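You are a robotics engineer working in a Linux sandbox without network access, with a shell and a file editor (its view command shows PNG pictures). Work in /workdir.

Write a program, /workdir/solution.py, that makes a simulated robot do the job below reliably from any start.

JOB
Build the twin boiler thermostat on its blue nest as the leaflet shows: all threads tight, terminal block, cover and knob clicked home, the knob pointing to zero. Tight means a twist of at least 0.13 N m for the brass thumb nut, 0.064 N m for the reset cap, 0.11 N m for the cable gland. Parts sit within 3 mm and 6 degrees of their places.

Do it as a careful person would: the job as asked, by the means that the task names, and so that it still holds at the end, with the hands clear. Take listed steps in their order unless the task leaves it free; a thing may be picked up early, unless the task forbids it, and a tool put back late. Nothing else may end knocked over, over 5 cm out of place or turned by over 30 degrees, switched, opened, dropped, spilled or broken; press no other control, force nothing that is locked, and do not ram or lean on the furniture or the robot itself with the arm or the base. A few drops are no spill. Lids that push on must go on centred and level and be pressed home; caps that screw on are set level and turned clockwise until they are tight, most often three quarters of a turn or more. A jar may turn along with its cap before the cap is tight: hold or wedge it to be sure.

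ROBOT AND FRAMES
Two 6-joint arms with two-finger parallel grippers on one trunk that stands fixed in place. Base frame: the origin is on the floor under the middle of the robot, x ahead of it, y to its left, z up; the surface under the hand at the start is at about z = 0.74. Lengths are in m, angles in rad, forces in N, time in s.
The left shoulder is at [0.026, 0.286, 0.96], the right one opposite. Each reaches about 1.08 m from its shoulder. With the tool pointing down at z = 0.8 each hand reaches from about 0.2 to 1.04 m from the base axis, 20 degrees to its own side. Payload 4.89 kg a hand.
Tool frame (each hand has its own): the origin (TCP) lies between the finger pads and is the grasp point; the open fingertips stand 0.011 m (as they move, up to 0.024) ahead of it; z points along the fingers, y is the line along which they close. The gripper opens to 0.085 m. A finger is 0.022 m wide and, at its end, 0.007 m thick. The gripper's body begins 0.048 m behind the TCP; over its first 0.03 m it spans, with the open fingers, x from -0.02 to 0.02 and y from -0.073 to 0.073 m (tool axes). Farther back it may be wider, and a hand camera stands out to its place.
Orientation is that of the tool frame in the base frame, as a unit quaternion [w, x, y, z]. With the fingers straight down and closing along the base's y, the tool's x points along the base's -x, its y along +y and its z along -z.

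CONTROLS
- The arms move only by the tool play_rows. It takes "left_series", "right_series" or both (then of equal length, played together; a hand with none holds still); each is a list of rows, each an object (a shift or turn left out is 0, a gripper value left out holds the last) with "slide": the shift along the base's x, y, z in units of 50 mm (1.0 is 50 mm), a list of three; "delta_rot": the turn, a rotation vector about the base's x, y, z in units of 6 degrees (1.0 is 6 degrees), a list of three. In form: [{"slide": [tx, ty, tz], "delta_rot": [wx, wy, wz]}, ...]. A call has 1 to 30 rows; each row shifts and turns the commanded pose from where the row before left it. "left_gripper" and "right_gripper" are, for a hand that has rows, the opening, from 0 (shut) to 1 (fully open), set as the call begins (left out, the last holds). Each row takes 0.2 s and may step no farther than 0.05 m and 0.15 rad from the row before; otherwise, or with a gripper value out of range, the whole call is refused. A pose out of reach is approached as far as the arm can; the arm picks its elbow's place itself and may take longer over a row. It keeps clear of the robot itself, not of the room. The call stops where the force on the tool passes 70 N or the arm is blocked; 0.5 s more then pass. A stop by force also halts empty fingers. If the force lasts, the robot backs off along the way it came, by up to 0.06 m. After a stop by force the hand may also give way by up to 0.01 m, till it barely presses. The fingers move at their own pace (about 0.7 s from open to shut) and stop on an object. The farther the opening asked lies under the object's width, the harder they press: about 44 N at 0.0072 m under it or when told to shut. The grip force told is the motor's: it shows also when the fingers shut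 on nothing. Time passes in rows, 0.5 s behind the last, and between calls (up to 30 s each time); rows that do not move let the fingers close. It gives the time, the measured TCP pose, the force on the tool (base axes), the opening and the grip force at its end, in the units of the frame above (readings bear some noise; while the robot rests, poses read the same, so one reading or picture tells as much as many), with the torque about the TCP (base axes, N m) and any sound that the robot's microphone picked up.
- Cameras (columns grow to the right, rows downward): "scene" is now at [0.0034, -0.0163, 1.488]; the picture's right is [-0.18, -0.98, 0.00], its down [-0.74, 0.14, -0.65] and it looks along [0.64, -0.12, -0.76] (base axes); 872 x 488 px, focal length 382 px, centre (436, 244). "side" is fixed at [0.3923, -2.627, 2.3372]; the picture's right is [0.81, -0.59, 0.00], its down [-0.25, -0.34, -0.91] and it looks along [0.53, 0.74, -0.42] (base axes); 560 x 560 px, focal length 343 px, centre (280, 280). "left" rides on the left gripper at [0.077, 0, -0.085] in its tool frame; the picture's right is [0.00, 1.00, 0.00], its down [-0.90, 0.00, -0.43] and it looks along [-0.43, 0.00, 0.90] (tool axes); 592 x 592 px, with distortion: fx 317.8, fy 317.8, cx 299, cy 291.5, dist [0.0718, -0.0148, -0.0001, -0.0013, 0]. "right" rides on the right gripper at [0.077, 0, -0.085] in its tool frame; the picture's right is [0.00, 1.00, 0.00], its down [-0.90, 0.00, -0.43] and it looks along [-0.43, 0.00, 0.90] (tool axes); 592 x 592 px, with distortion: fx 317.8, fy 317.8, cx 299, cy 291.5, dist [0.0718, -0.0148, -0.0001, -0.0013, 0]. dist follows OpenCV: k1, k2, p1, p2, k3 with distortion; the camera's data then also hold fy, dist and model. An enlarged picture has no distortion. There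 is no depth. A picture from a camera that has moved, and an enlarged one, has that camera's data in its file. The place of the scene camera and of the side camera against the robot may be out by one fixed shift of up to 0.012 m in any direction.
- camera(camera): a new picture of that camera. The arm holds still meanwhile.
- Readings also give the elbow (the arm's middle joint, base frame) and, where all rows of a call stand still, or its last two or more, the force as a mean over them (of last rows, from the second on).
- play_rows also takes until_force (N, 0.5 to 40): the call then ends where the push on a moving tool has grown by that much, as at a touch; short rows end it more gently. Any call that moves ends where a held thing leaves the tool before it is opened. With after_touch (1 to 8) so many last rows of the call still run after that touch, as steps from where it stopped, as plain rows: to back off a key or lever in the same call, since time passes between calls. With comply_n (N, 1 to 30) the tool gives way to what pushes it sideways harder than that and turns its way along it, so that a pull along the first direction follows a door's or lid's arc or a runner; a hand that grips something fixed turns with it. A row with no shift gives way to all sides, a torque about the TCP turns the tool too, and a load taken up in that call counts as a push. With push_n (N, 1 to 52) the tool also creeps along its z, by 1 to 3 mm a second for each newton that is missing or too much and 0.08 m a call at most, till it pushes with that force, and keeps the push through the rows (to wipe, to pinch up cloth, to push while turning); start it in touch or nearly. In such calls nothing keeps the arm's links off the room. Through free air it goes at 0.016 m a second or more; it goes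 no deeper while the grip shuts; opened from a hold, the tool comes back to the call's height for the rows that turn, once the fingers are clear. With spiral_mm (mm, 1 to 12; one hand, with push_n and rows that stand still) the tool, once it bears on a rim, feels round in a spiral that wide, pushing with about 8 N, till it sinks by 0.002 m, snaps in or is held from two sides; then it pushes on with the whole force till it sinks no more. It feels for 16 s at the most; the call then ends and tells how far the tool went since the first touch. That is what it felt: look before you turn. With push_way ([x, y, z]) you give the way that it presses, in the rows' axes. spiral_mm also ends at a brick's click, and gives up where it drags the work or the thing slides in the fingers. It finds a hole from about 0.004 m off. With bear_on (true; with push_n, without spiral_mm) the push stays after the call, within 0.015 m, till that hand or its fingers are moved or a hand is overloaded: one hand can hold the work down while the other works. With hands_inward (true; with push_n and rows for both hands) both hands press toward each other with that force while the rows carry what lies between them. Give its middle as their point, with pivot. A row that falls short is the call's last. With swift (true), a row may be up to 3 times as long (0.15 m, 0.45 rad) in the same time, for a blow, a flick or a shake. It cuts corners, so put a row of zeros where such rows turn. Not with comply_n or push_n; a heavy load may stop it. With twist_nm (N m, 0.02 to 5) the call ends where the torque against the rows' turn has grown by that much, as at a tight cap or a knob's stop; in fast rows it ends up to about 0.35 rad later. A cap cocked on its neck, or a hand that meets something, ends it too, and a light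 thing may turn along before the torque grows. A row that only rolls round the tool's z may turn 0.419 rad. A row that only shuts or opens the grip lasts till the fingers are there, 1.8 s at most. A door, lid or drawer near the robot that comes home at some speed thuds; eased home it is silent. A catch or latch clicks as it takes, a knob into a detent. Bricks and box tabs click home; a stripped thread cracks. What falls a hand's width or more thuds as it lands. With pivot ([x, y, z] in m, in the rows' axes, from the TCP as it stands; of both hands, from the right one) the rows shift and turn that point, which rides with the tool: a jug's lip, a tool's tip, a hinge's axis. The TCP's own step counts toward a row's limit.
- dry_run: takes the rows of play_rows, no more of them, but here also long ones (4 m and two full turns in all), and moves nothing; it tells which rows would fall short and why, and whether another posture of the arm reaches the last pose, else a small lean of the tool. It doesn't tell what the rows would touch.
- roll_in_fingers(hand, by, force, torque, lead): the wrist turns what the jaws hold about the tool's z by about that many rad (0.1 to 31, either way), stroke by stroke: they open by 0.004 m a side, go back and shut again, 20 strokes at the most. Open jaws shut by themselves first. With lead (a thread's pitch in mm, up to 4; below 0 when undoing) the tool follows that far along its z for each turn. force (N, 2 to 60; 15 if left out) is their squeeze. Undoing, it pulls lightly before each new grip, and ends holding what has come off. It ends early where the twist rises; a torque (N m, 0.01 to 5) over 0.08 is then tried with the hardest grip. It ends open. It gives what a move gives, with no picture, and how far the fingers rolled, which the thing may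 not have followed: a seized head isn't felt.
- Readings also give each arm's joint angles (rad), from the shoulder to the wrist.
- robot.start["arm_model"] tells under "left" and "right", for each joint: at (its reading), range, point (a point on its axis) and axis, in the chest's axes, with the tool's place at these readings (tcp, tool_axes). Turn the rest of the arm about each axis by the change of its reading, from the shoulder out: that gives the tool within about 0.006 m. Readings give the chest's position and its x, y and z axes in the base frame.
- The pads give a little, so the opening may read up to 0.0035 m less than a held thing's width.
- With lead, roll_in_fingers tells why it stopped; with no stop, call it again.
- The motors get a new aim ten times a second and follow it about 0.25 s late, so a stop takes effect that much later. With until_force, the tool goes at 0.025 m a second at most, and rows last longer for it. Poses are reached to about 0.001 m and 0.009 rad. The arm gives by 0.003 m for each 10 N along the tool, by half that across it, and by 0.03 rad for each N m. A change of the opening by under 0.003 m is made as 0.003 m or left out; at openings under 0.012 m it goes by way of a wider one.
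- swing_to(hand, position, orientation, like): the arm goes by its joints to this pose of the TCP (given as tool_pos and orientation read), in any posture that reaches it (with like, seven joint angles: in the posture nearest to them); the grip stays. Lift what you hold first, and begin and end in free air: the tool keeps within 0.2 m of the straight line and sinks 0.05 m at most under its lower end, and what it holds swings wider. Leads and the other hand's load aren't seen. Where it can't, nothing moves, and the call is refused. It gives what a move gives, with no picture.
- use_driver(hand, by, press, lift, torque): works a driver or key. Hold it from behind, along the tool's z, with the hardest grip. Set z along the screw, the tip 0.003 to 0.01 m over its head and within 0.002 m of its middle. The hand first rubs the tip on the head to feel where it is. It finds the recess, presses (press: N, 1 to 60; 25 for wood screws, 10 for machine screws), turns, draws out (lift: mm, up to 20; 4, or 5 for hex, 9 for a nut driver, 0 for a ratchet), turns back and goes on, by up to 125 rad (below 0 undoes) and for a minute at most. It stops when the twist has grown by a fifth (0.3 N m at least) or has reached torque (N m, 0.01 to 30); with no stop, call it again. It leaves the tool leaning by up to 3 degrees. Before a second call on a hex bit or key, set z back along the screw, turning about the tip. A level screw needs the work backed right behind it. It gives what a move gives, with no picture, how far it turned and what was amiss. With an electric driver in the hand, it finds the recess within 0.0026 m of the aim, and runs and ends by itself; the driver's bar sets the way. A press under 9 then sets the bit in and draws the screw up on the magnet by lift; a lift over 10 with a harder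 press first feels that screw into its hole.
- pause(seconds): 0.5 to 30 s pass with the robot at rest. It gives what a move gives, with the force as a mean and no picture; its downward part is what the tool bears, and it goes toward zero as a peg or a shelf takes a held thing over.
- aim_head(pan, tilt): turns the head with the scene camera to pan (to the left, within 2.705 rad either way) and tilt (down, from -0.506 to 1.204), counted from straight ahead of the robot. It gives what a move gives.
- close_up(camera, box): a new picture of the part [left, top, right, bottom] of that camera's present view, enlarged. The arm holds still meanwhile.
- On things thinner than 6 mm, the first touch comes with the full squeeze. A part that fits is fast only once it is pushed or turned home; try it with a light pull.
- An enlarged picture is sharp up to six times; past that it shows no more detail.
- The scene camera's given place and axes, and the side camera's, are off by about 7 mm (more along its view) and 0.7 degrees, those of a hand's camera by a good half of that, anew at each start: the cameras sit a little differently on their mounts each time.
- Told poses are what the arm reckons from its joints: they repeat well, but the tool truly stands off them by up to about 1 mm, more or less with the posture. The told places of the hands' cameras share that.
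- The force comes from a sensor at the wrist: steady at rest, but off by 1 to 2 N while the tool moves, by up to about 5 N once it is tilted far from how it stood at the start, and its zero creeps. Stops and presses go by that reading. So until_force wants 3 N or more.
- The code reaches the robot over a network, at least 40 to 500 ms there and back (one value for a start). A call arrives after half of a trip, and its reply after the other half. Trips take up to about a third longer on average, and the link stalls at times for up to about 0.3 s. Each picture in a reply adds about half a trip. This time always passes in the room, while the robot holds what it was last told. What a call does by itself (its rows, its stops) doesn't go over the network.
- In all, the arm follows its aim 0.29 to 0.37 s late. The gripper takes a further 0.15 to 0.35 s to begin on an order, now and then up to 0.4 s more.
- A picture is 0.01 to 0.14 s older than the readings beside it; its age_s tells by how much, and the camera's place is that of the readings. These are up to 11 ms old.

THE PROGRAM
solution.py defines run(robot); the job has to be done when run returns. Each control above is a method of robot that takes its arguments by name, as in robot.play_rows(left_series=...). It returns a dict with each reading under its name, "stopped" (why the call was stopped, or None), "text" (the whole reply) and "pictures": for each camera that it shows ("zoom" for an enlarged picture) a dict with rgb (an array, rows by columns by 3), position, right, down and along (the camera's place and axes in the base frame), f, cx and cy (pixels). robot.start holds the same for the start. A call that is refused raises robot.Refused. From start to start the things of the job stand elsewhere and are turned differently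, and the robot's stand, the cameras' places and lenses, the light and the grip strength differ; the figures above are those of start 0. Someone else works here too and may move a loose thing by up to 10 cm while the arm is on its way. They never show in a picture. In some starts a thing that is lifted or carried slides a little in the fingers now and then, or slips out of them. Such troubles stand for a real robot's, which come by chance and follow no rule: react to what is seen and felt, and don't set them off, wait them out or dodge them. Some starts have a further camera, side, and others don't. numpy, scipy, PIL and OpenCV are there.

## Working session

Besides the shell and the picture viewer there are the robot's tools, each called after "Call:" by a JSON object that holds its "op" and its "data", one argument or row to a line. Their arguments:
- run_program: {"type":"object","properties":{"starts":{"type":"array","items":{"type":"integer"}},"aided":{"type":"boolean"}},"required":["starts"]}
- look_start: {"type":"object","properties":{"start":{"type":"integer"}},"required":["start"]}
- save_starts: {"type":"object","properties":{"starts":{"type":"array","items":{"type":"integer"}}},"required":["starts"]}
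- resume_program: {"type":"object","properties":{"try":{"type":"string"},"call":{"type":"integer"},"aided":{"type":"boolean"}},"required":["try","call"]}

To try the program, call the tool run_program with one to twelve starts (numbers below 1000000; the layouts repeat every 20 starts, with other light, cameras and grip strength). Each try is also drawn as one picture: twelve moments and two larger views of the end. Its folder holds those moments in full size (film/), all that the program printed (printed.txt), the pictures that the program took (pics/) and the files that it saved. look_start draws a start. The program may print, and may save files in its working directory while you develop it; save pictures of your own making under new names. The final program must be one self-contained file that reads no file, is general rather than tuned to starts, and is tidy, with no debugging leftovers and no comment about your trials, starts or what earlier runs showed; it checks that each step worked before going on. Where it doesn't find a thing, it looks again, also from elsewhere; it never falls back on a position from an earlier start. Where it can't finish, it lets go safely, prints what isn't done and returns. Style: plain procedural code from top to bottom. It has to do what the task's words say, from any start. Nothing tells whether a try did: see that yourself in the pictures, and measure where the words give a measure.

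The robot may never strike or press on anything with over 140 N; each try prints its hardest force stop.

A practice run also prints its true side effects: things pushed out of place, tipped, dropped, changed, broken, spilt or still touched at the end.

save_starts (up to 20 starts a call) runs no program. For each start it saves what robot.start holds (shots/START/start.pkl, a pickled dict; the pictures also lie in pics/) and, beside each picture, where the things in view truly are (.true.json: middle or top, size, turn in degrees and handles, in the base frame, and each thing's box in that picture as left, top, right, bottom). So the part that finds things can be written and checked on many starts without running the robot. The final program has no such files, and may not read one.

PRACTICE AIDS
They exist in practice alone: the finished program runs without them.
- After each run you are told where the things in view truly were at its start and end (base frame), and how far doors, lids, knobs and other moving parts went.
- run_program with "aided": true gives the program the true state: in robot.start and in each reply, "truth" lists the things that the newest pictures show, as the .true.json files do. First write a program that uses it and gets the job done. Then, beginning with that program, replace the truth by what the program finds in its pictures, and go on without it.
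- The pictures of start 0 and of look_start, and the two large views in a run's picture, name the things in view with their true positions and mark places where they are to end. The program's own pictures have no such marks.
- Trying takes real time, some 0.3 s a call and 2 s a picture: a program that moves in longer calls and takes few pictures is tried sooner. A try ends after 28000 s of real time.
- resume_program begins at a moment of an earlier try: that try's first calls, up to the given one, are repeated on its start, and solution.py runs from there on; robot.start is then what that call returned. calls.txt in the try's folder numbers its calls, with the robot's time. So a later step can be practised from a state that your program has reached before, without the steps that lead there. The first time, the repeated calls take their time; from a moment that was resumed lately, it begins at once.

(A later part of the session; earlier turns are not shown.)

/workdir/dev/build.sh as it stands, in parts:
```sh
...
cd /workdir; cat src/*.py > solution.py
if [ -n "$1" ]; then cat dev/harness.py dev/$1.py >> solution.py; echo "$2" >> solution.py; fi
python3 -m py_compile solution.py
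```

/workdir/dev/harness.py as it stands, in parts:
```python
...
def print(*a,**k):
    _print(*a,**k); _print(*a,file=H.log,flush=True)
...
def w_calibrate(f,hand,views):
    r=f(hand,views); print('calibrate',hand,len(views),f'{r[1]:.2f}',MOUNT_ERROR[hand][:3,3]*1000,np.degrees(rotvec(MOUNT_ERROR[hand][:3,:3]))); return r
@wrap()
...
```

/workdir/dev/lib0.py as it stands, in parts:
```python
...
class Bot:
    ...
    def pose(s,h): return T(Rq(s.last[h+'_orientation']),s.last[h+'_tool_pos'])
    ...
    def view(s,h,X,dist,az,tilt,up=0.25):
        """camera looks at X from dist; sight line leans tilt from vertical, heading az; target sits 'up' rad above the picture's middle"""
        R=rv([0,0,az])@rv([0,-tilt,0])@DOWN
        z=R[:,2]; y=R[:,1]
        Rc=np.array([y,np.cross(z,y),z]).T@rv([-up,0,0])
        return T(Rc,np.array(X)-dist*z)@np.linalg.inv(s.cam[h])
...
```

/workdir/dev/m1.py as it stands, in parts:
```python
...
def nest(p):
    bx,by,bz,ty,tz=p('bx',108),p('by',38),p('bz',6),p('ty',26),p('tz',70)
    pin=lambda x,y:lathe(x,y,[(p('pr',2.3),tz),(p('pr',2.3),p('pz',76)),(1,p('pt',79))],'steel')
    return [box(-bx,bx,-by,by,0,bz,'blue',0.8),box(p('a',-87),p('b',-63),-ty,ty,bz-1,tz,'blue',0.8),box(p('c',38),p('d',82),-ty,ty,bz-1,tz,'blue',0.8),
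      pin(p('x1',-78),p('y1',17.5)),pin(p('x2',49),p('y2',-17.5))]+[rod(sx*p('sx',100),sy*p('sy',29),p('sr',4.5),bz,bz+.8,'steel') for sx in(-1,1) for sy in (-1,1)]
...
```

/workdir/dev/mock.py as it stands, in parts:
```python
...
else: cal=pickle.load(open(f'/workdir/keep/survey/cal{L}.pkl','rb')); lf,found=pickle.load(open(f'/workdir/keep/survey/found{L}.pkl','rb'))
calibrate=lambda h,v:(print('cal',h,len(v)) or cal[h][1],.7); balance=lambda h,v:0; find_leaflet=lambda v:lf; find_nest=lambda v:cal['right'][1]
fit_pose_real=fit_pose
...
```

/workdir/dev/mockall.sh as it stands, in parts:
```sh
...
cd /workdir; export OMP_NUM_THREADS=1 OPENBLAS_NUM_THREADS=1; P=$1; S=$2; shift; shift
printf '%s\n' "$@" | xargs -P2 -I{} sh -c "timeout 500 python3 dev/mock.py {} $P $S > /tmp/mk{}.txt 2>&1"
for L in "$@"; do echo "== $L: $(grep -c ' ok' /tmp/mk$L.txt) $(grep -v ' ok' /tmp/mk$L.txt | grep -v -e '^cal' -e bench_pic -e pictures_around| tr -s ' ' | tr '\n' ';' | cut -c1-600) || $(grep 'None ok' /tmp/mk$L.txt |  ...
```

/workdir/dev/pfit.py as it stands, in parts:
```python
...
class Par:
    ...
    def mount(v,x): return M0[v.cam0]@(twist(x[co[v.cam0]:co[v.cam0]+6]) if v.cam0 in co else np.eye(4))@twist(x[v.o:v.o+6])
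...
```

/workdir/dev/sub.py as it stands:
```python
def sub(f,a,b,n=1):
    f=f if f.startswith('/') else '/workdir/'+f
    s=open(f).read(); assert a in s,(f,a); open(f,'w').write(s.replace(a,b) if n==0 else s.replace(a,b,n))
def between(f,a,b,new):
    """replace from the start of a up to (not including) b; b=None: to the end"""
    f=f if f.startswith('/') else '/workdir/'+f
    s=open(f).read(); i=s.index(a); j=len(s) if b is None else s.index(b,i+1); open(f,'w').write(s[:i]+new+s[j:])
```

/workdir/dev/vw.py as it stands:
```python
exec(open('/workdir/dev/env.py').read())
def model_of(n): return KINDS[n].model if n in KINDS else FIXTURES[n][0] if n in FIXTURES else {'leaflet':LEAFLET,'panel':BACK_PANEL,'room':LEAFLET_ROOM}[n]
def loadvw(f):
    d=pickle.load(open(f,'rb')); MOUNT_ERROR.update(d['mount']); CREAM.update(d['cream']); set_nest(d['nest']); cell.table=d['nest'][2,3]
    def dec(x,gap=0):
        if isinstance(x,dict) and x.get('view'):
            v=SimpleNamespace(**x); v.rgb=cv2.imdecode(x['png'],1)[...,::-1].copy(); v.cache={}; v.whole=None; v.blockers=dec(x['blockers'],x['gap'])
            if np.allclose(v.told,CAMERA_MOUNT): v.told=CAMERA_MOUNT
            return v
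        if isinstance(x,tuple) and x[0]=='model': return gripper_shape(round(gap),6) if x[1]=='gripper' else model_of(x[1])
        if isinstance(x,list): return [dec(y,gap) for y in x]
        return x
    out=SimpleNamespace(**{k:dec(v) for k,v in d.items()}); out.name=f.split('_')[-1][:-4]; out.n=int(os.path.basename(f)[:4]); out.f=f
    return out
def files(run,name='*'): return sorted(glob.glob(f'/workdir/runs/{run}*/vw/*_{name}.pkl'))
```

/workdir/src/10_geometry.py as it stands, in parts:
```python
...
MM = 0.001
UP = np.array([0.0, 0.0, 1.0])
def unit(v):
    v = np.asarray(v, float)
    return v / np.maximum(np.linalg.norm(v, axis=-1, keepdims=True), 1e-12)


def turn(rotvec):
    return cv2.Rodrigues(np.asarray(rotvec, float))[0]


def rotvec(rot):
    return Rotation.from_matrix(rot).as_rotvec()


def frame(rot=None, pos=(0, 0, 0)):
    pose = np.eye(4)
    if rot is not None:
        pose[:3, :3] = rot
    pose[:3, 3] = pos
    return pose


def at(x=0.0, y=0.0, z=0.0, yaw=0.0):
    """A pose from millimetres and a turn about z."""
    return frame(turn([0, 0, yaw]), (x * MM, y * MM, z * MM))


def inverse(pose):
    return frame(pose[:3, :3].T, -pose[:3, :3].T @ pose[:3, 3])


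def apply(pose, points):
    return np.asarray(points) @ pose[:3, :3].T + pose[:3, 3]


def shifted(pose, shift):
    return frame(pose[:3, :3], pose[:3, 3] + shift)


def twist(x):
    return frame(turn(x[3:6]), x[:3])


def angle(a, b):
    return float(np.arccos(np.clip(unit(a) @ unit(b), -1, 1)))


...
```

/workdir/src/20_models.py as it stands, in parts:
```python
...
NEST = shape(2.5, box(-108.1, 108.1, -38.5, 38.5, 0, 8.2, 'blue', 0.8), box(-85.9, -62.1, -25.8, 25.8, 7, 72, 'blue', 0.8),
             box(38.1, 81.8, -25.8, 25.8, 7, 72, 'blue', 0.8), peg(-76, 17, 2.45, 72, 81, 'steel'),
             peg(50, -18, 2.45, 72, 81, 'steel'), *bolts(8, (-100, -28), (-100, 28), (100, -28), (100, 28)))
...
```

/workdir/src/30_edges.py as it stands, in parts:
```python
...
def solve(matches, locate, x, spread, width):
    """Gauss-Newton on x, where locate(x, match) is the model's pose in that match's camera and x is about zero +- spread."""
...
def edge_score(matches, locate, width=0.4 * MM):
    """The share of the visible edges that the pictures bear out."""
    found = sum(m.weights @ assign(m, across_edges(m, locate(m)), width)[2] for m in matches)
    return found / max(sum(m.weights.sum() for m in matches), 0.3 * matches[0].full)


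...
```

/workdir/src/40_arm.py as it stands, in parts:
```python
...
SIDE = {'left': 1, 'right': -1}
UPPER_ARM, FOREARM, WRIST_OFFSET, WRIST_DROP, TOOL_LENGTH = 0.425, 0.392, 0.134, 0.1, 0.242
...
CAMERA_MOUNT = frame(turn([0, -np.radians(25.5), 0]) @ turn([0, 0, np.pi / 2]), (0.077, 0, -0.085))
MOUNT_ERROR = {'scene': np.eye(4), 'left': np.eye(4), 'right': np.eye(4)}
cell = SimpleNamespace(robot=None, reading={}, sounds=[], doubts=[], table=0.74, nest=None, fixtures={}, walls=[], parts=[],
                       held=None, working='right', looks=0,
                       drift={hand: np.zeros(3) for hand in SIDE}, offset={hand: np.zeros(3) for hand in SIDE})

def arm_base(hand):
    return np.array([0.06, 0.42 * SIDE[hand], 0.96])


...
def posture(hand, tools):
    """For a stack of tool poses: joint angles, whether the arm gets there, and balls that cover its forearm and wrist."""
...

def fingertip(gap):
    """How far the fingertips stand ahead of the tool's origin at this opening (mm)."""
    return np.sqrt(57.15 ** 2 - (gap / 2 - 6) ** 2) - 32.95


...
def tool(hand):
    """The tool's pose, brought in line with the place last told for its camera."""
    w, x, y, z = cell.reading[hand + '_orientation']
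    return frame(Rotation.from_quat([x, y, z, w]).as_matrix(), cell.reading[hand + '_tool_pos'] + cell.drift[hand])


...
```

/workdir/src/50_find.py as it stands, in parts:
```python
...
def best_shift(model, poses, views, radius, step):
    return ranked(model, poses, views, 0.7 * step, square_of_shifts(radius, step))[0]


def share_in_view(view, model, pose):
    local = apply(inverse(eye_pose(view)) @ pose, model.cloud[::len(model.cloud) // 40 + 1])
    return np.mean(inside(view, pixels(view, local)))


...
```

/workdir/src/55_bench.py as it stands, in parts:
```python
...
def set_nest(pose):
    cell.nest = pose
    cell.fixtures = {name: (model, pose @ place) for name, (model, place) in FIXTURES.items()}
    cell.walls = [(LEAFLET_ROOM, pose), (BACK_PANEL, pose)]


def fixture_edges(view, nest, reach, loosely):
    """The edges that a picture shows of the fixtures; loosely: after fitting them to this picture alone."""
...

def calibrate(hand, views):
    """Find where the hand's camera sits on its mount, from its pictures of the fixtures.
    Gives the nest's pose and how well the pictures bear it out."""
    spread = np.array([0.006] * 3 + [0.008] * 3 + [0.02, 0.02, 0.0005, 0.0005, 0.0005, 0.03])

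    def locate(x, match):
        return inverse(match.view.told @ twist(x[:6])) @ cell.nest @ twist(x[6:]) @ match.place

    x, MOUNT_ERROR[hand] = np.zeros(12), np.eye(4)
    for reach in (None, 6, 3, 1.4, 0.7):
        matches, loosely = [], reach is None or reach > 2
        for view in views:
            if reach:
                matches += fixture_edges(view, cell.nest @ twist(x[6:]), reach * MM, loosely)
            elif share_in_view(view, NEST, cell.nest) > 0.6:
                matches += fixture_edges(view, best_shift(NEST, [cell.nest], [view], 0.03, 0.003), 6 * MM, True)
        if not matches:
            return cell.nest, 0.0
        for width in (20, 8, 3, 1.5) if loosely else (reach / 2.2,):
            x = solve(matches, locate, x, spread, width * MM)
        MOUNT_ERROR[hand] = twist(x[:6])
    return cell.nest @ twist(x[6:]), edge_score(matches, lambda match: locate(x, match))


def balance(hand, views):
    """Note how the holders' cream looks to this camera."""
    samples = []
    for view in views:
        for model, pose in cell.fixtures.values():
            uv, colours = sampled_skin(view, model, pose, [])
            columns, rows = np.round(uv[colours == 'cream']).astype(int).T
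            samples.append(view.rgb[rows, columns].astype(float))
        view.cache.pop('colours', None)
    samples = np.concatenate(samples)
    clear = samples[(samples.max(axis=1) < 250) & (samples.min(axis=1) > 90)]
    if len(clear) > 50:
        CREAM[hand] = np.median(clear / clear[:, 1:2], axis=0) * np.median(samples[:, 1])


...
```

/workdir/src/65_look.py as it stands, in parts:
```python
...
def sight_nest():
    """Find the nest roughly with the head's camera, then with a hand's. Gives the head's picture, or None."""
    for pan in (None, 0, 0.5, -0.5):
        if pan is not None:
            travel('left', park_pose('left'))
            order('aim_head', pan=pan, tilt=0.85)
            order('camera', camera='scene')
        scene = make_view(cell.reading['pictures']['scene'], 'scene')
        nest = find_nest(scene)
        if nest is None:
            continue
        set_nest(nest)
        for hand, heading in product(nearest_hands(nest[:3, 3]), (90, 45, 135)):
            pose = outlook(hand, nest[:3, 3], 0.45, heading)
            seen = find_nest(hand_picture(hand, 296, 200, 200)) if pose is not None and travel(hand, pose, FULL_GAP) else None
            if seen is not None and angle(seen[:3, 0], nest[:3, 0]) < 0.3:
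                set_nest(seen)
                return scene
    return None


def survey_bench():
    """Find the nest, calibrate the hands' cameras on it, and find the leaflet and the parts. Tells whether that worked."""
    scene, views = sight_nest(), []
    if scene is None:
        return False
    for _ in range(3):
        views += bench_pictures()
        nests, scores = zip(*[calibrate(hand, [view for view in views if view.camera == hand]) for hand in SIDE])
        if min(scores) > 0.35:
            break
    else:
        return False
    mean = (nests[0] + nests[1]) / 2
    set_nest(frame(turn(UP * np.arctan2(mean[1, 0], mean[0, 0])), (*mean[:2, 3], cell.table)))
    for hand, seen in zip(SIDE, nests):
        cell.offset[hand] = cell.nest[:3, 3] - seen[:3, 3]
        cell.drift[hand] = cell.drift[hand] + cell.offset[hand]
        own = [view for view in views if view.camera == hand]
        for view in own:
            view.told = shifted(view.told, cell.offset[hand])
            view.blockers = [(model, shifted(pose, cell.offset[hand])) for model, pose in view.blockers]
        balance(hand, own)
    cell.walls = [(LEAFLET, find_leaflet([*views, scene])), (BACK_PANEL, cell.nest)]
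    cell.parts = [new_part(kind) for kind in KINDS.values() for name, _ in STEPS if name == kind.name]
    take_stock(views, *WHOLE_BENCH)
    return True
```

```bash
cd /workdir; export OMP_NUM_THREADS=1 OPENBLAS_NUM_THREADS=1; cat > /tmp/a.py <<'E'
exec(open('/workdir/dev/vw.py').read())
np.set_printoptions(precision=1)
for run,h in (('014_start40','left'),('014_start43','left'),('014_start52','left'),('014_start55','left'),('014_start52','right')):
  d=loadvw(files(run,'stock')[0]); N=cell.nest.copy(); V=[v for v in d.views if v.camera==h]; f0=[v.f for v in V]; s=''
  for k in (.98,.99,.995,1,1.005,1.01,1.02):
    for v,f in zip(V,f0): v.f=f*k
    n,sc=calibrate(h,V); s+=f' {k}:{sc:.3f}'
  print(run,h,s)
E
python3 /tmp/a.py; grep -n -B1 -A1 "pic e" runs/014_start40/log.txt | head -70 | cut -c1-200
```

```text
014_start40 left  0.98:0.426 0.99:0.424 0.995:0.418 1:0.413 1.005:0.415 1.01:0.418 1.02:0.423
014_start43 left  0.98:0.466 0.99:0.487 0.995:0.495 1:0.500 1.005:0.502 1.01:0.501 1.02:0.489
014_start52 left  0.98:0.513 0.99:0.531 0.995:0.534 1:0.539 1.005:0.541 1.01:0.539 1.02:0.523
014_start55 left  0.98:0.503 0.99:0.518 0.995:0.525 1:0.529 1.005:0.532 1.01:0.533 1.02:0.529
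014_start52 right  0.98:0.536 0.99:0.544 0.995:0.549 1:0.553 1.005:0.553 1.01:0.551 1.02:0.541
1-    #1 5.8 play_rows {'right_series': 24, 'right_gripper': 1.0} -> [  -0.26 -237.49  266.8 ] F[-0.5 -1.1 -0.1] Tz0.160 gap85.1 g0 e[ 0.12  0.26 -0.13][ 0.17  0.04 -0.22] 
2:      pic e[ 0.12  0.26 -0.13][ 0.17  0.04 -0.22]
3-    #3 11.8 play_rows {'right_series': 24} -> [ 518.94 -255.34  360.05] F[ 0.3 -0.3  0. ] Tz0.000 gap85.1 g0 e[ 0.38 -0.24 -0.12][ 0.02 -0.16 -0.16] 
4-    #4 15.5 play_rows {'left_series': 14, 'left_gripper': 1.0} -> [-603.55   20.06  211.93] F[ 1.  -0.6 -1.3] Tz-0.130 gap85.1 g0 e[0.05 0.37 0.13][0.17 0.24 0.02] 
5:      pic e[0.05 0.37 0.13][0.17 0.24 0.02]
6:      pic e[0.05 0.37 0.13][0.17 0.24 0.02]
7-    #7 18.1 play_rows {'left_series': 7, 'left_gripper': 1.0} -> [-352.53   19.84  212.26] F[ 0.5 -0.1 -1. ] Tz-0.060 gap85.1 g0 e[-0.12 -0.27  0.6 ][ 0.32  0.09 -0.07] 
8:      pic e[-0.12 -0.27  0.6 ][ 0.32  0.09 -0.07]
9:      pic e[-0.12 -0.27  0.6 ][ 0.32  0.09 -0.07]
10-    #10 20.7 play_rows {'left_series': 6, 'left_gripper': 1.0} -> [-147.9    -0.2   146.28] F[ 1.1 -0.3 -0.6] Tz-0.110 gap85.1 g0 e[-0.33 -0.38 -0.29][ 0.33 -0.   -0.01] 
11:      pic e[-0.33 -0.38 -0.29][ 0.33 -0.   -0.01]
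12-    #12 27.9 play_rows {'left_series': 30, 'left_gripper': 1.0} -> [-258.81 -180.35  222.4 ] F[1.4 0.3 0.4] Tz0.060 gap85.1 g0 e[-0.09  0.79  0.39][-0.06  0.11 -0.14] 
13-    #13 29.5 play_rows {'left_series': 4, 'left_gripper': 1.0} -> [-272.36 -202.61  231.3 ] F[1.1 0.  1.3] Tz0.050 gap85.1 g0 e[ 0.02  0.69 -0.04][-0.24  0.06  0.08] 
14:      pic e[ 0.02  0.69 -0.04][-0.24  0.06  0.08]
15:      pic e[ 0.02  0.69 -0.04][-0.24  0.06  0.08]
16-    #16 32.3 play_rows {'left_series': 8, 'left_gripper': 1.0} -> [  -0.3  -147.85  146.56] F[0.4 0.  0.9] Tz0.060 gap85.1 g0 e[ 0.16  0.98 -0.68][0.18 0.22 0.19] 
17:      pic e[ 0.16  0.98 -0.68][0.18 0.22 0.19]
18-    #18 36.0 play_rows {'left_series': 13, 'left_gripper': 1.0} -> [-196.98   20.19  212.36] F[ 0.4 -0.1  0.8] Tz0.060 gap85.1 g0 e[ 0.34  1.11 -0.14][-0.03 -0.2   0.14] 
19:      pic e[ 0.34  1.11 -0.14][-0.03 -0.2   0.14]
20:      pic e[ 0.34  1.11 -0.14][-0.03 -0.2   0.14]
21-    #21 38.5 play_rows {'left_series': 6, 'left_gripper': 1.0} -> [ 13.54 -58.42 231.4 ] F[1.1 0.7 1.6] Tz0.090 gap85.1 g0 e[0.63 0.52 0.2 ][ 0.09 -0.07  0.08] 
22:      pic e[0.63 0.52 0.2 ][ 0.09 -0.07  0.08]
23:      pic e[0.63 0.52 0.2 ][ 0.09 -0.07  0.08]
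24-    #24 40.7 play_rows {'left_series': 4, 'left_gripper': 1.0} -> [  70.59 -120.7   162.28] F[ 0.9 -0.3  0.9] Tz0.130 gap85.1 g0 e[0.22 1.04 1.04][ 0.03 -0.19  0.2 ] 
25:      pic e[0.22 1.04 1.04][ 0.03 -0.19  0.2 ]
26-    #26 45.8 play_rows {'left_series': 19} -> [-721.51 -251.75  358.75] F[ 0.3 -0.6 -0.4] Tz0.010 gap85.1 g0 e[ 0.9   1.   -0.14][-0.24 -0.24  0.03] 
27-    #27 50.0 play_rows {'right_series': 17, 'right_gripper': 1.0} -> [-103.54   19.75  211.28] F[-0.2 -1.1 -0.6] Tz0.080 gap85.1 g0 e[ 0.22  0.42 -0.74][ 0.11  0.18 -0.06] 
28:      pic e[ 0.22  0.42 -0.74][ 0.11  0.18 -0.06]
29:      pic e[ 0.22  0.42 -0.74][ 0.11  0.18 -0.06]
30-    #30 52.8 play_rows {'right_series': 7, 'right_gripper': 1.0} -> [147.62  19.66 211.9 ] F[ 0.4 -0.6 -0.1] Tz0.030 gap85.1 g0 e[-0.14 -0.37 -0.64][ 0.1   0.03 -0.15] 
31:      pic e[-0.14 -0.37 -0.64][ 0.1   0.03 -0.15]
32:      pic e[-0.14 -0.37 -0.64][ 0.1   0.03 -0.15]
33-    #33 55.6 play_rows {'right_series': 8, 'right_gripper': 1.0} -> [-148.8    -0.03  147.38] F[ 0.5 -1.8  0.3] Tz0.030 gap85.1 g0 e[-0.18  0.42 -0.43][ 0.01 -0.19  0.24] 
34:      pic e[-0.18  0.42 -0.43][ 0.01 -0.19  0.24]
35-    #35 62.8 play_rows {'right_series': 30, 'right_gripper': 1.0} -> [ 248.63 -169.66  226.44] F[-0.3 -0.2 -0.4] Tz0.030 gap85.1 g0 e[-0.3   0.09 -0.78][ 0.14 -0.14 -0.05] 
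36-    #36 64.7 play_rows {'right_series': 6, 'right_gripper': 1.0} -> [ 329.84 -204.27  242.75] F[-0.3  0.   0. ] Tz0.030 gap85.1 g0 e[-0.07  0.56 -0.82][ 0.16 -0.01 -0.1 ] 
37:      pic e[-0.07  0.56 -0.82][ 0.16 -0.01 -0.1 ]
38:      pic e[-0.07  0.56 -0.82][ 0.16 -0.01 -0.1 ]
39-    #39 72.2 play_rows {'right_series': 30, 'right_gripper': 1.0} -> [ 115.2  -230.5   222.03] F[ 0.2 -0.4 -0.2] Tz0.070 gap85.1 g0 e[-1.01 -0.   -1.38][-0.08 -0.07  0.1 ] 
40-    #40 76.2 play_rows {'right_series': 16, 'right_gripper': 1.0} -> [   0.67 -243.8   210.93] F[-0.2 -1.6  0.4] Tz0.200 gap85.1 g0 e[-0.73 -0.13 -1.72][-0.01  0.14 -0.05] 
41:      pic e[-0.73 -0.13 -1.72][-0.01  0.14 -0.05]
42:      pic e[-0.73 -0.13 -1.72][-0.01  0.14 -0.05]
43-    #43 78.4 play_rows {'right_series': 4, 'right_gripper': 1.0} -> [   0.01 -148.05  147.1 ] F[-0.8 -0.8  0.2] Tz0.130 gap85.1 g0 e[-0.78 -0.15 -1.82][-0.01  0.46 -0.19] 
44:      pic e[-0.78 -0.15 -1.82][-0.01  0.46 -0.19]
45-    #45 85.6 play_rows {'right_series': 30, 'right_gripper': 1.0} -> [251.6   -8.49 201.48] F[ 0.1  0.  -0.1] Tz-0.060 gap85.1 g0 e[-1.02  0.33 -1.31][-0.08  0.09 -0.13] 
46-    #46 87.8 play_rows {'right_series': 7, 'right_gripper': 1.0} -> [302.58  20.78 212.58] F[-0.8  0.3 -0.2] Tz-0.150 gap85.1 g0 e[-0.02  0.41 -1.07][-0.2   0.02 -0.24] 
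47:      pic e[-0.02  0.41 -1.07][-0.2   0.02 -0.24]
48:      pic e[-0.02  0.41 -1.07][-0.2   0.02 -0.24]
49-    #49 90.5 play_rows {'right_series': 7, 'right_gripper': 1.0} -> [554.03  19.7  210.94] F[-0.2 -0.2  0.1] Tz-0.100 gap85.1 g0 e[-0.33 -0.48 -1.95][ 0.09 -0.08  0.1 ] 
50:      pic e[-0.33 -0.48 -1.95][ 0.09 -0.08  0.1 ]
51:      pic e[-0.33 -0.48 -1.95][ 0.09 -0.08  0.1 ]
52-    #52 93.7 play_rows {'right_series': 10, 'right_gripper': 1.0} -> [146.96  -0.15 147.2 ] F[-0.6 -0.6  0. ] Tz-0.130 gap85.1 g0 e[-0.49  0.56 -1.95][ 0.   -0.01 -0.02] 
53:      pic e[-0.49  0.56 -1.95][ 0.   -0.01 -0.02]
54-calibrate left 13 0.42 [-1.96 -1.48  0.08] [-0.1  -0.46  0.53]
--
82-    #54 127.2 play_rows {'right_series': 13, 'right_gripper': 0.567} -> [-262.56 -121.5   106.3 ] F[ 0.  -0.9 -0.3] Tz-0.020 gap48.3 g0 e[ 0.1   0.31 -1.12][ 0.1   0.13 -0.02] 
83:      pic e[ 0.1   0.31 -1.12][ 0.1   0.13 -0.02]
84-      fit chassis v1 d[-0.48  0.73  0.44] r[-0.08 -0.39  0.19] s0.73
--
87-    #57 130.8 play_rows {'right_series': 7, 'until_force': 6.0} -> [-272.74 -123.04   52.18] F[-0.2 -0.3  0.2] Tz-0.020 gap47.9 g0 e[-0.69 -0.12 -1.31][ 0.22 -0.24 -0.21] 
88:      pic e[-0.69 -0.12 -1.31][ 0.22 -0.24 -0.21]
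89-      fit chassis v1 d[ 0.05 -0.08  0.01] r[ 0.07 -0.12 -0.03] s0.68
--
92-    #60 134.8 play_rows {'right_series': 1, 'right_gripper': 0.0} -> [-275.77 -122.17   36.61] F[-1.5 -0.9  0.3] Tz-0.050 gap42.3 g46 e[ 0.2   0.23 -1.58][ 0.21  0.07 -0.07] 
93:      pic e[ 0.2   0.23 -1.58][ 0.21  0.07 -0.07]
94-      fit chassis in hand v1 d[0.05 0.59 0.02] r[-0.01 -0.15  0.25] s0.67 at [-11.08   0.18  -4.71]
--
96-    #63 140.8 play_rows {'right_series': 12} -> [-11.66  90.15 130.61] F[-0.2 -0.3 -2.3] Tz0.010 gap42.3 g46 e[ 0.29  0.36 -1.67][-0.06 -0.32  0.02] 
97:      pic e[ 0.29  0.36 -1.67][-0.06 -0.32  0.02]
98-      in hand chassis slide 0.18 scores [0.16 0.48] d[0. 0. 0.] r[-0. -0.  0.] n567 gap42.3
```

```bash
cd /workdir; export OMP_NUM_THREADS=1 OPENBLAS_NUM_THREADS=1; cat > /tmp/a.py <<'E'
exec(open('/workdir/dev/vw.py').read())
np.set_printoptions(precision=2)
def bent(view,x):
    T=view.told@inverse(CAMERA_MOUNT); q=posture(view.camera,T[None])[0][0]
    out=np.array([np.cos(q[0]),np.sin(q[0]),0]); ac=np.cross(UP,out); w=T[:3,3]-TOOL_LENGTH*T[:3,2]
    drop=unit(np.cross(T[:3,2],ac)); kn=w-WRIST_DROP*drop; base=arm_base(view.camera); el=base+UPPER_ARM*(out*np.sin(q[1])+UP*np.cos(q[1]))
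    P=view.told
    for k,(ax,pt) in enumerate(((drop,w),(ac,kn),(ac,el),(ac,base))):
        P=frame(pos=pt)@frame(turn(ax*x[k]))@frame(pos=-pt)@P
    return P
for run in sys.argv[1:]:
 d=loadvw(files(run,'stock')[0])
 for h in SIDE:
  V=[v for v in d.views if v.camera==h]; n,sc=calibrate(h,V)
  ms=[m for v in V for m in fixture_edges(v,n,3*MM,True)]
  s=f'{run} {h} {sc:.2f}'
  for js in ([1e-6]*4,[.003,.003,1e-6,1e-6],[.003]*4):
    spread = np.array([0.006] * 3 + [0.008] * 3 + [0.02, 0.02, 0.0005, 0.0005, 0.0005, 0.03]+js)
    locate=lambda x,m: inverse(bent(m.view,x[12:]) @ twist(x[:6])) @ cell.nest @ twist(x[6:12]) @ m.place
    x=np.zeros(16)
    for w in (20,8,3,1.5,1,.7): x=solve(ms,locate,x,spread,w*MM)
    s+=f' | {edge_score(ms,lambda m:locate(x,m)):.2f} m{x[:3]*1000} j{np.degrees(x[12:])}'
  print(s)
E
python3 /tmp/a.py 014_start40 014_start43 014_start41 014_start50 & python3 /tmp/a.py 014_start52 014_start54 014_start55; wait
```

```text
014_start52 left 0.54 | 0.53 m[-0.01  4.3  -3.88] j[ 0. -0. -0. -0.] | 0.53 m[-0.13  4.37 -3.79] j[ 0.01 -0.04 -0.   -0.  ] | 0.54 m[-0.25  4.2  -4.24] j[ 0.01 -0.01 -0.05  0.05]
014_start52 right 0.55 | 0.55 m[4.26 0.89 1.53] j[ 0. -0. -0.  0.] | 0.56 m[4.29 0.83 1.51] j[ 0.03 -0.01  0.    0.  ] | 0.56 m[4.24 0.66 1.24] j[ 0.03 -0.04  0.01  0.03]
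014_start54 left 0.56 | 0.56 m[-2.98  0.58  8.7 ] j[-0.  0.  0.  0.] | 0.56 m[-2.69  0.66  8.48] j[-0.06  0.    0.    0.  ] | 0.57 m[-2.59  0.1   7.23] j[-0.06 -0.07  0.02  0.11]
014_start54 right 0.59 | 0.59 m[ 2.63 -2.31 -0.78] j[-0.  0.  0.  0.] | 0.59 m[ 2.72 -2.3  -0.83] j[-0.01  0.02 -0.   -0.  ] | 0.59 m[ 2.77 -2.1  -0.33] j[-0.    0.04  0.01 -0.06]
014_start55 left 0.53 | 0.53 m[ 3.11  0.91 -3.4 ] j[-0.  0.  0.  0.] | 0.53 m[ 3.28  0.9  -3.31] j[-0.03  0.    0.    0.  ] | 0.54 m[ 3.25  0.92 -3.78] j[-0.01 -0.1   0.09 -0.01]
014_start55 right 0.57 | 0.57 m[0.4  2.18 9.65] j[0. 0. 0. 0.] | 0.58 m[0.24 2.43 9.55] j[0.03 0.05 0.   0.  ] | 0.58 m[0.2  2.05 8.93] j[ 0.03 -0.02  0.03  0.04]
014_start40 left 0.41 | 0.42 m[-2.05 -1.05 -1.03] j[ 0. -0. -0. -0.] | 0.59 m[-3.57 -1.17 -0.63] j[ 0.26 -0.14  0.    0.  ] | 0.60 m[-3.65 -0.87 -0.38] j[ 0.25 -0.22  0.09 -0.08]
014_start40 right 0.60 | 0.60 m[0.2  0.12 3.42] j[0. 0. 0. 0.] | 0.60 m[0.13 0.23 3.49] j[ 0.03  0.    0.   -0.  ] | 0.60 m[0.24 0.27 3.78] j[ 0.04 -0.02  0.04 -0.07]
014_start43 left 0.50 | 0.50 m[-5.17  0.42  8.47] j[ 0. -0. -0. -0.] | 0.50 m[-5.17  0.43  8.51] j[ 0.01 -0.01  0.   -0.  ] | 0.50 m[-5.23  0.69  8.88] j[ 0.   -0.01  0.03 -0.06]
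014_start43 right 0.59 | 0.59 m[ 3.68 -0.95 -4.9 ] j[ 0. -0. -0. -0.] | 0.61 m[ 3.48 -0.83 -4.37] j[ 0.03 -0.08  0.    0.  ] | 0.61 m[ 3.5  -0.82 -4.43] j[ 0.04 -0.13  0.05 -0.03]
014_start41 left 0.60 | 0.60 m[ 0.67 -0.88 -1.81] j[-0. -0. -0. -0.] | 0.61 m[ 0.99 -0.63 -1.55] j[-0.04 -0.07  0.    0.  ] | 0.61 m[ 1.   -0.67 -1.63] j[-0.04 -0.07  0.    0.01]
014_start41 right 0.63 | 0.63 m[ 3.16  3.03 -7.48] j[-0. -0. -0. -0.] | 0.63 m[ 3.06  2.97 -7.31] j[-0.01 -0.03  0.   -0.  ] | 0.64 m[ 3.05  3.09 -6.94] j[-0.   -0.06  0.05 -0.08]
014_start50 left 0.60 | 0.60 m[3.85 0.61 4.72] j[ 0. -0. -0. -0.] | 0.61 m[3.78 0.73 4.97] j[ 0.02 -0.04  0.   -0.  ] | 0.61 m[3.77 0.77 5.05] j[ 0.02 -0.04  0.   -0.01]
014_start50 right 0.61 | 0.61 m[ 0.76 -5.23 -3.54] j[0. 0. 0. 0.] | 0.62 m[ 0.7  -5.09 -3.58] j[0.02 0.03 0.   0.  ] | 0.62 m[ 0.68 -5.13 -3.6 ] j[ 0.03 -0.    0.04 -0.03]
```

```bash
cd /workdir; export OMP_NUM_THREADS=1 OPENBLAS_NUM_THREADS=1; python3 - <<'E'
exec(open('/workdir/dev/sub.py').read())
between('src/55_bench.py','def calibrate(hand, views):','def balance(hand, views):','''def calibrate(hand, views):
    """Find where the hand's camera sits on its mount, from its pictures of the fixtures, and put their places right.
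    Gives the nest's pose, the errors of the wrist's joints, and how well the pictures bear that out."""
    spread = np.array([0.006] * 3 + [0.008] * 3 + [0.02, 0.02, 0.0005, 0.0005, 0.0005, 0.03] + [0.003] * 2)

    def locate(x, match):
        return inverse(bent(hand, match.view.tool, x[12:]) @ CAMERA_MOUNT @ twist(x[:6])) @ cell.nest @ twist(x[6:12]) @ match.place

    x, MOUNT_ERROR[hand] = np.zeros(14), np.eye(4)
    for reach in (None, 6, 3, 1.4, 0.7):
        matches, loosely = [], reach is None or reach > 2
        for view in views:
            if reach:
                matches += fixture_edges(view, cell.nest @ twist(x[6:12]), reach * MM, loosely)
            elif share_in_view(view, NEST, cell.nest) > 0.6:
                matches += fixture_edges(view, best_shift(NEST, [cell.nest], [view], 0.03, 0.003), 6 * MM, True)
        if not matches:
            return cell.nest, x[12:], 0.0
        for width in (20, 8, 3, 1.5) if loosely else (reach / 2.2,):
            x = solve(matches, locate, x, spread, width * MM)
        MOUNT_ERROR[hand] = twist(x[:6])
        for view in views:
            view.told = bent(hand, view.tool, x[12:]) @ CAMERA_MOUNT
    return cell.nest @ twist(x[6:12]), x[12:], edge_score(matches, lambda match: locate(x, match))


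''')
sub('src/40_arm.py','''                       drift={hand: np.zeros(3) for hand in SIDE}, offset={hand: np.zeros(3) for hand in SIDE})''',
'''                       drift={hand: np.zeros(3) for hand in SIDE}, offset={hand: np.zeros(3) for hand in SIDE},
                       bend={hand: np.zeros(2) for hand in SIDE})''')
sub('src/40_arm.py','''def fingertip(gap):''','''def bent(hand, pose, errors):
    """Where the tool truly is at this told pose, if the two joints that lean and pitch it are off by these angles."""
    across, wrist = turn(UP * posture(hand, pose[None])[0][0, 0])[:, 1], apply(pose, -TOOL_LENGTH * UP)
    swing = turn(errors[0] * unit(np.cross(pose[:3, 2], across)) + errors[1] * across)
    return frame(swing @ pose[:3, :3], wrist + swing @ (pose[:3, 3] - wrist))


def fingertip(gap):''')
sub('src/40_arm.py','''    return frame(Rotation.from_quat([x, y, z, w]).as_matrix(), cell.reading[hand + '_tool_pos'] + cell.drift[hand])''',
'''    told = frame(Rotation.from_quat([x, y, z, w]).as_matrix(), cell.reading[hand + '_tool_pos'])
    return shifted(bent(hand, told, cell.bend[hand]), cell.drift[hand])''')
sub('src/40_arm.py','''    view.told = shifted(view.told, cell.offset[hand])
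    view.tool = view.told @ inverse(CAMERA_MOUNT)
''','''    view.tool = shifted(bent(hand, view.told @ inverse(CAMERA_MOUNT), cell.bend[hand]), cell.offset[hand])
    view.told = view.tool @ CAMERA_MOUNT
''')
sub('src/65_look.py','''        nests, scores = zip(''','''        nests, bends, scores = zip(''')
sub('src/65_look.py','''    for hand, seen in zip(SIDE, nests):
        cell.offset[hand] = cell.nest[:3, 3] - seen[:3, 3]
''','''    for hand, seen, bend in zip(SIDE, nests, bends):
        cell.bend[hand], cell.offset[hand] = bend, cell.nest[:3, 3] - seen[:3, 3]
''')
sub('src/65_look.py','''            view.blockers = [(model, shifted(pose, cell.offset[hand])) for model, pose in view.blockers]
''','')
sub('src/65_look.py','''            if seen is not None and angle(seen[:3, 0], nest[:3, 0]) < 0.3:''','''            if seen is not None and angle(seen[:3, 0], nest[:3, 0]) < 0.3 and np.linalg.norm((seen - nest)[:3, 3]) < 0.08:''')
sub('dev/harness.py',"f'{r[1]:.2f}',MOUNT","f'{r[2]:.2f}',np.degrees(r[1]),MOUNT")
sub('dev/mock.py',"or cal[h][1],.7)","or cal[h][1],np.zeros(2),.7)")
E
cat > /tmp/a.py <<'E'
exec(open('/workdir/dev/vw.py').read())
np.set_printoptions(precision=2); rng=np.random.default_rng(0)
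for run in sys.argv[1:]:
  d=loadvw(files(run,'stock')[0]); N=cell.nest.copy()
  for h in SIDE:
    old=d.mount[h]; s=f"{run} {h:5s}"
    for k in range(1):
        set_nest(N@at(*rng.normal(size=2)*8,0,rng.normal()*.02)); t=time.time()
        n,b,sc=calibrate(h,[v for v in d.views if v.camera==h]); m=MOUNT_ERROR[h]
        s+=f" | {sc:.2f} {np.degrees(b)} {m[:3,3]*1000} {np.degrees(rotvec(m[:3,:3]))} {(n-N)[:3,3]*1000} {time.time()-t:.0f}s"
    print(s)
E
python3 /tmp/a.py 014_start40 014_start43 014_start41 014_start50 & python3 /tmp/a.py 014_start52 014_start54 014_start55; wait
```

```text
014_start52 left  | 0.54 [ 0.01 -0.05] [-0.24  4.33 -3.89] [-0.45  0.11 -0.16] [ 0.02 -0.67 -0.01] 3s
014_start52 right | 0.55 [ 0.02 -0.01] [4.28 0.75 1.45] [-0.09 -0.11 -0.24] [ 0.4   0.74 -0.03] 4s
014_start54 left  | 0.56 [-0.05  0.  ] [-2.66  0.71  8.67] [-0.52  0.35  0.27] [-1.24 -0.02  0.41] 3s
014_start54 right | 0.59 [-0.01  0.02] [ 2.71 -2.16 -0.37] [-0.19  0.41 -0.42] [ 0.91 -0.64  0.42] 4s
014_start55 left  | 0.53 [-0.03  0.03] [ 3.37  1.02 -2.71] [-0.5   0.03  0.1 ] [ 0.07 -1.4   0.34] 3s
014_start55 right | 0.58 [0.04 0.04] [0.19 2.49 9.75] [ 0.16 -0.07 -0.17] [-0.75  1.38  0.07] 4s
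014_start40 left  | 0.58 [ 0.27 -0.12] [-3.6  -1.06 -0.23] [-0.03 -0.34  0.31] [2.26 1.89 0.34] 4s
014_start40 right | 0.60 [0.02 0.01] [0.12 0.29 3.24] [-0.34 -0.18  0.02] [-0.25  1.02 -0.36] 4s
014_start43 left  | 0.50 [ 0.01 -0.01] [-5.15  0.49  8.72] [-0.29  0.3   0.07] [1.26 0.49 0.17] 3s
014_start43 right | 0.60 [ 0.02 -0.07] [ 3.49 -0.76 -4.44] [-0.23  0.16 -0.11] [-0.84 -0.06 -0.29] 4s
014_start41 left  | 0.61 [-0.04 -0.06] [ 1.05 -0.45 -1.02] [-0.06  0.51 -0.12] [0.69 0.21 0.54] 3s
014_start41 right | 0.63 [-0.02 -0.02] [ 3.1   2.97 -7.45] [-0.06  0.15 -0.03] [-0.24 -0.84 -0.2 ] 4s
014_start50 left  | 0.61 [ 0.02 -0.04] [3.79 0.89 5.44] [ 0.03 -0.25  0.03] [0.39 0.04 0.37] 3s
014_start50 right | 0.62 [0.02 0.03] [ 0.7  -5.07 -3.42] [-0.04  0.03  0.36] [-0.4   0.29  0.28] 4s
```

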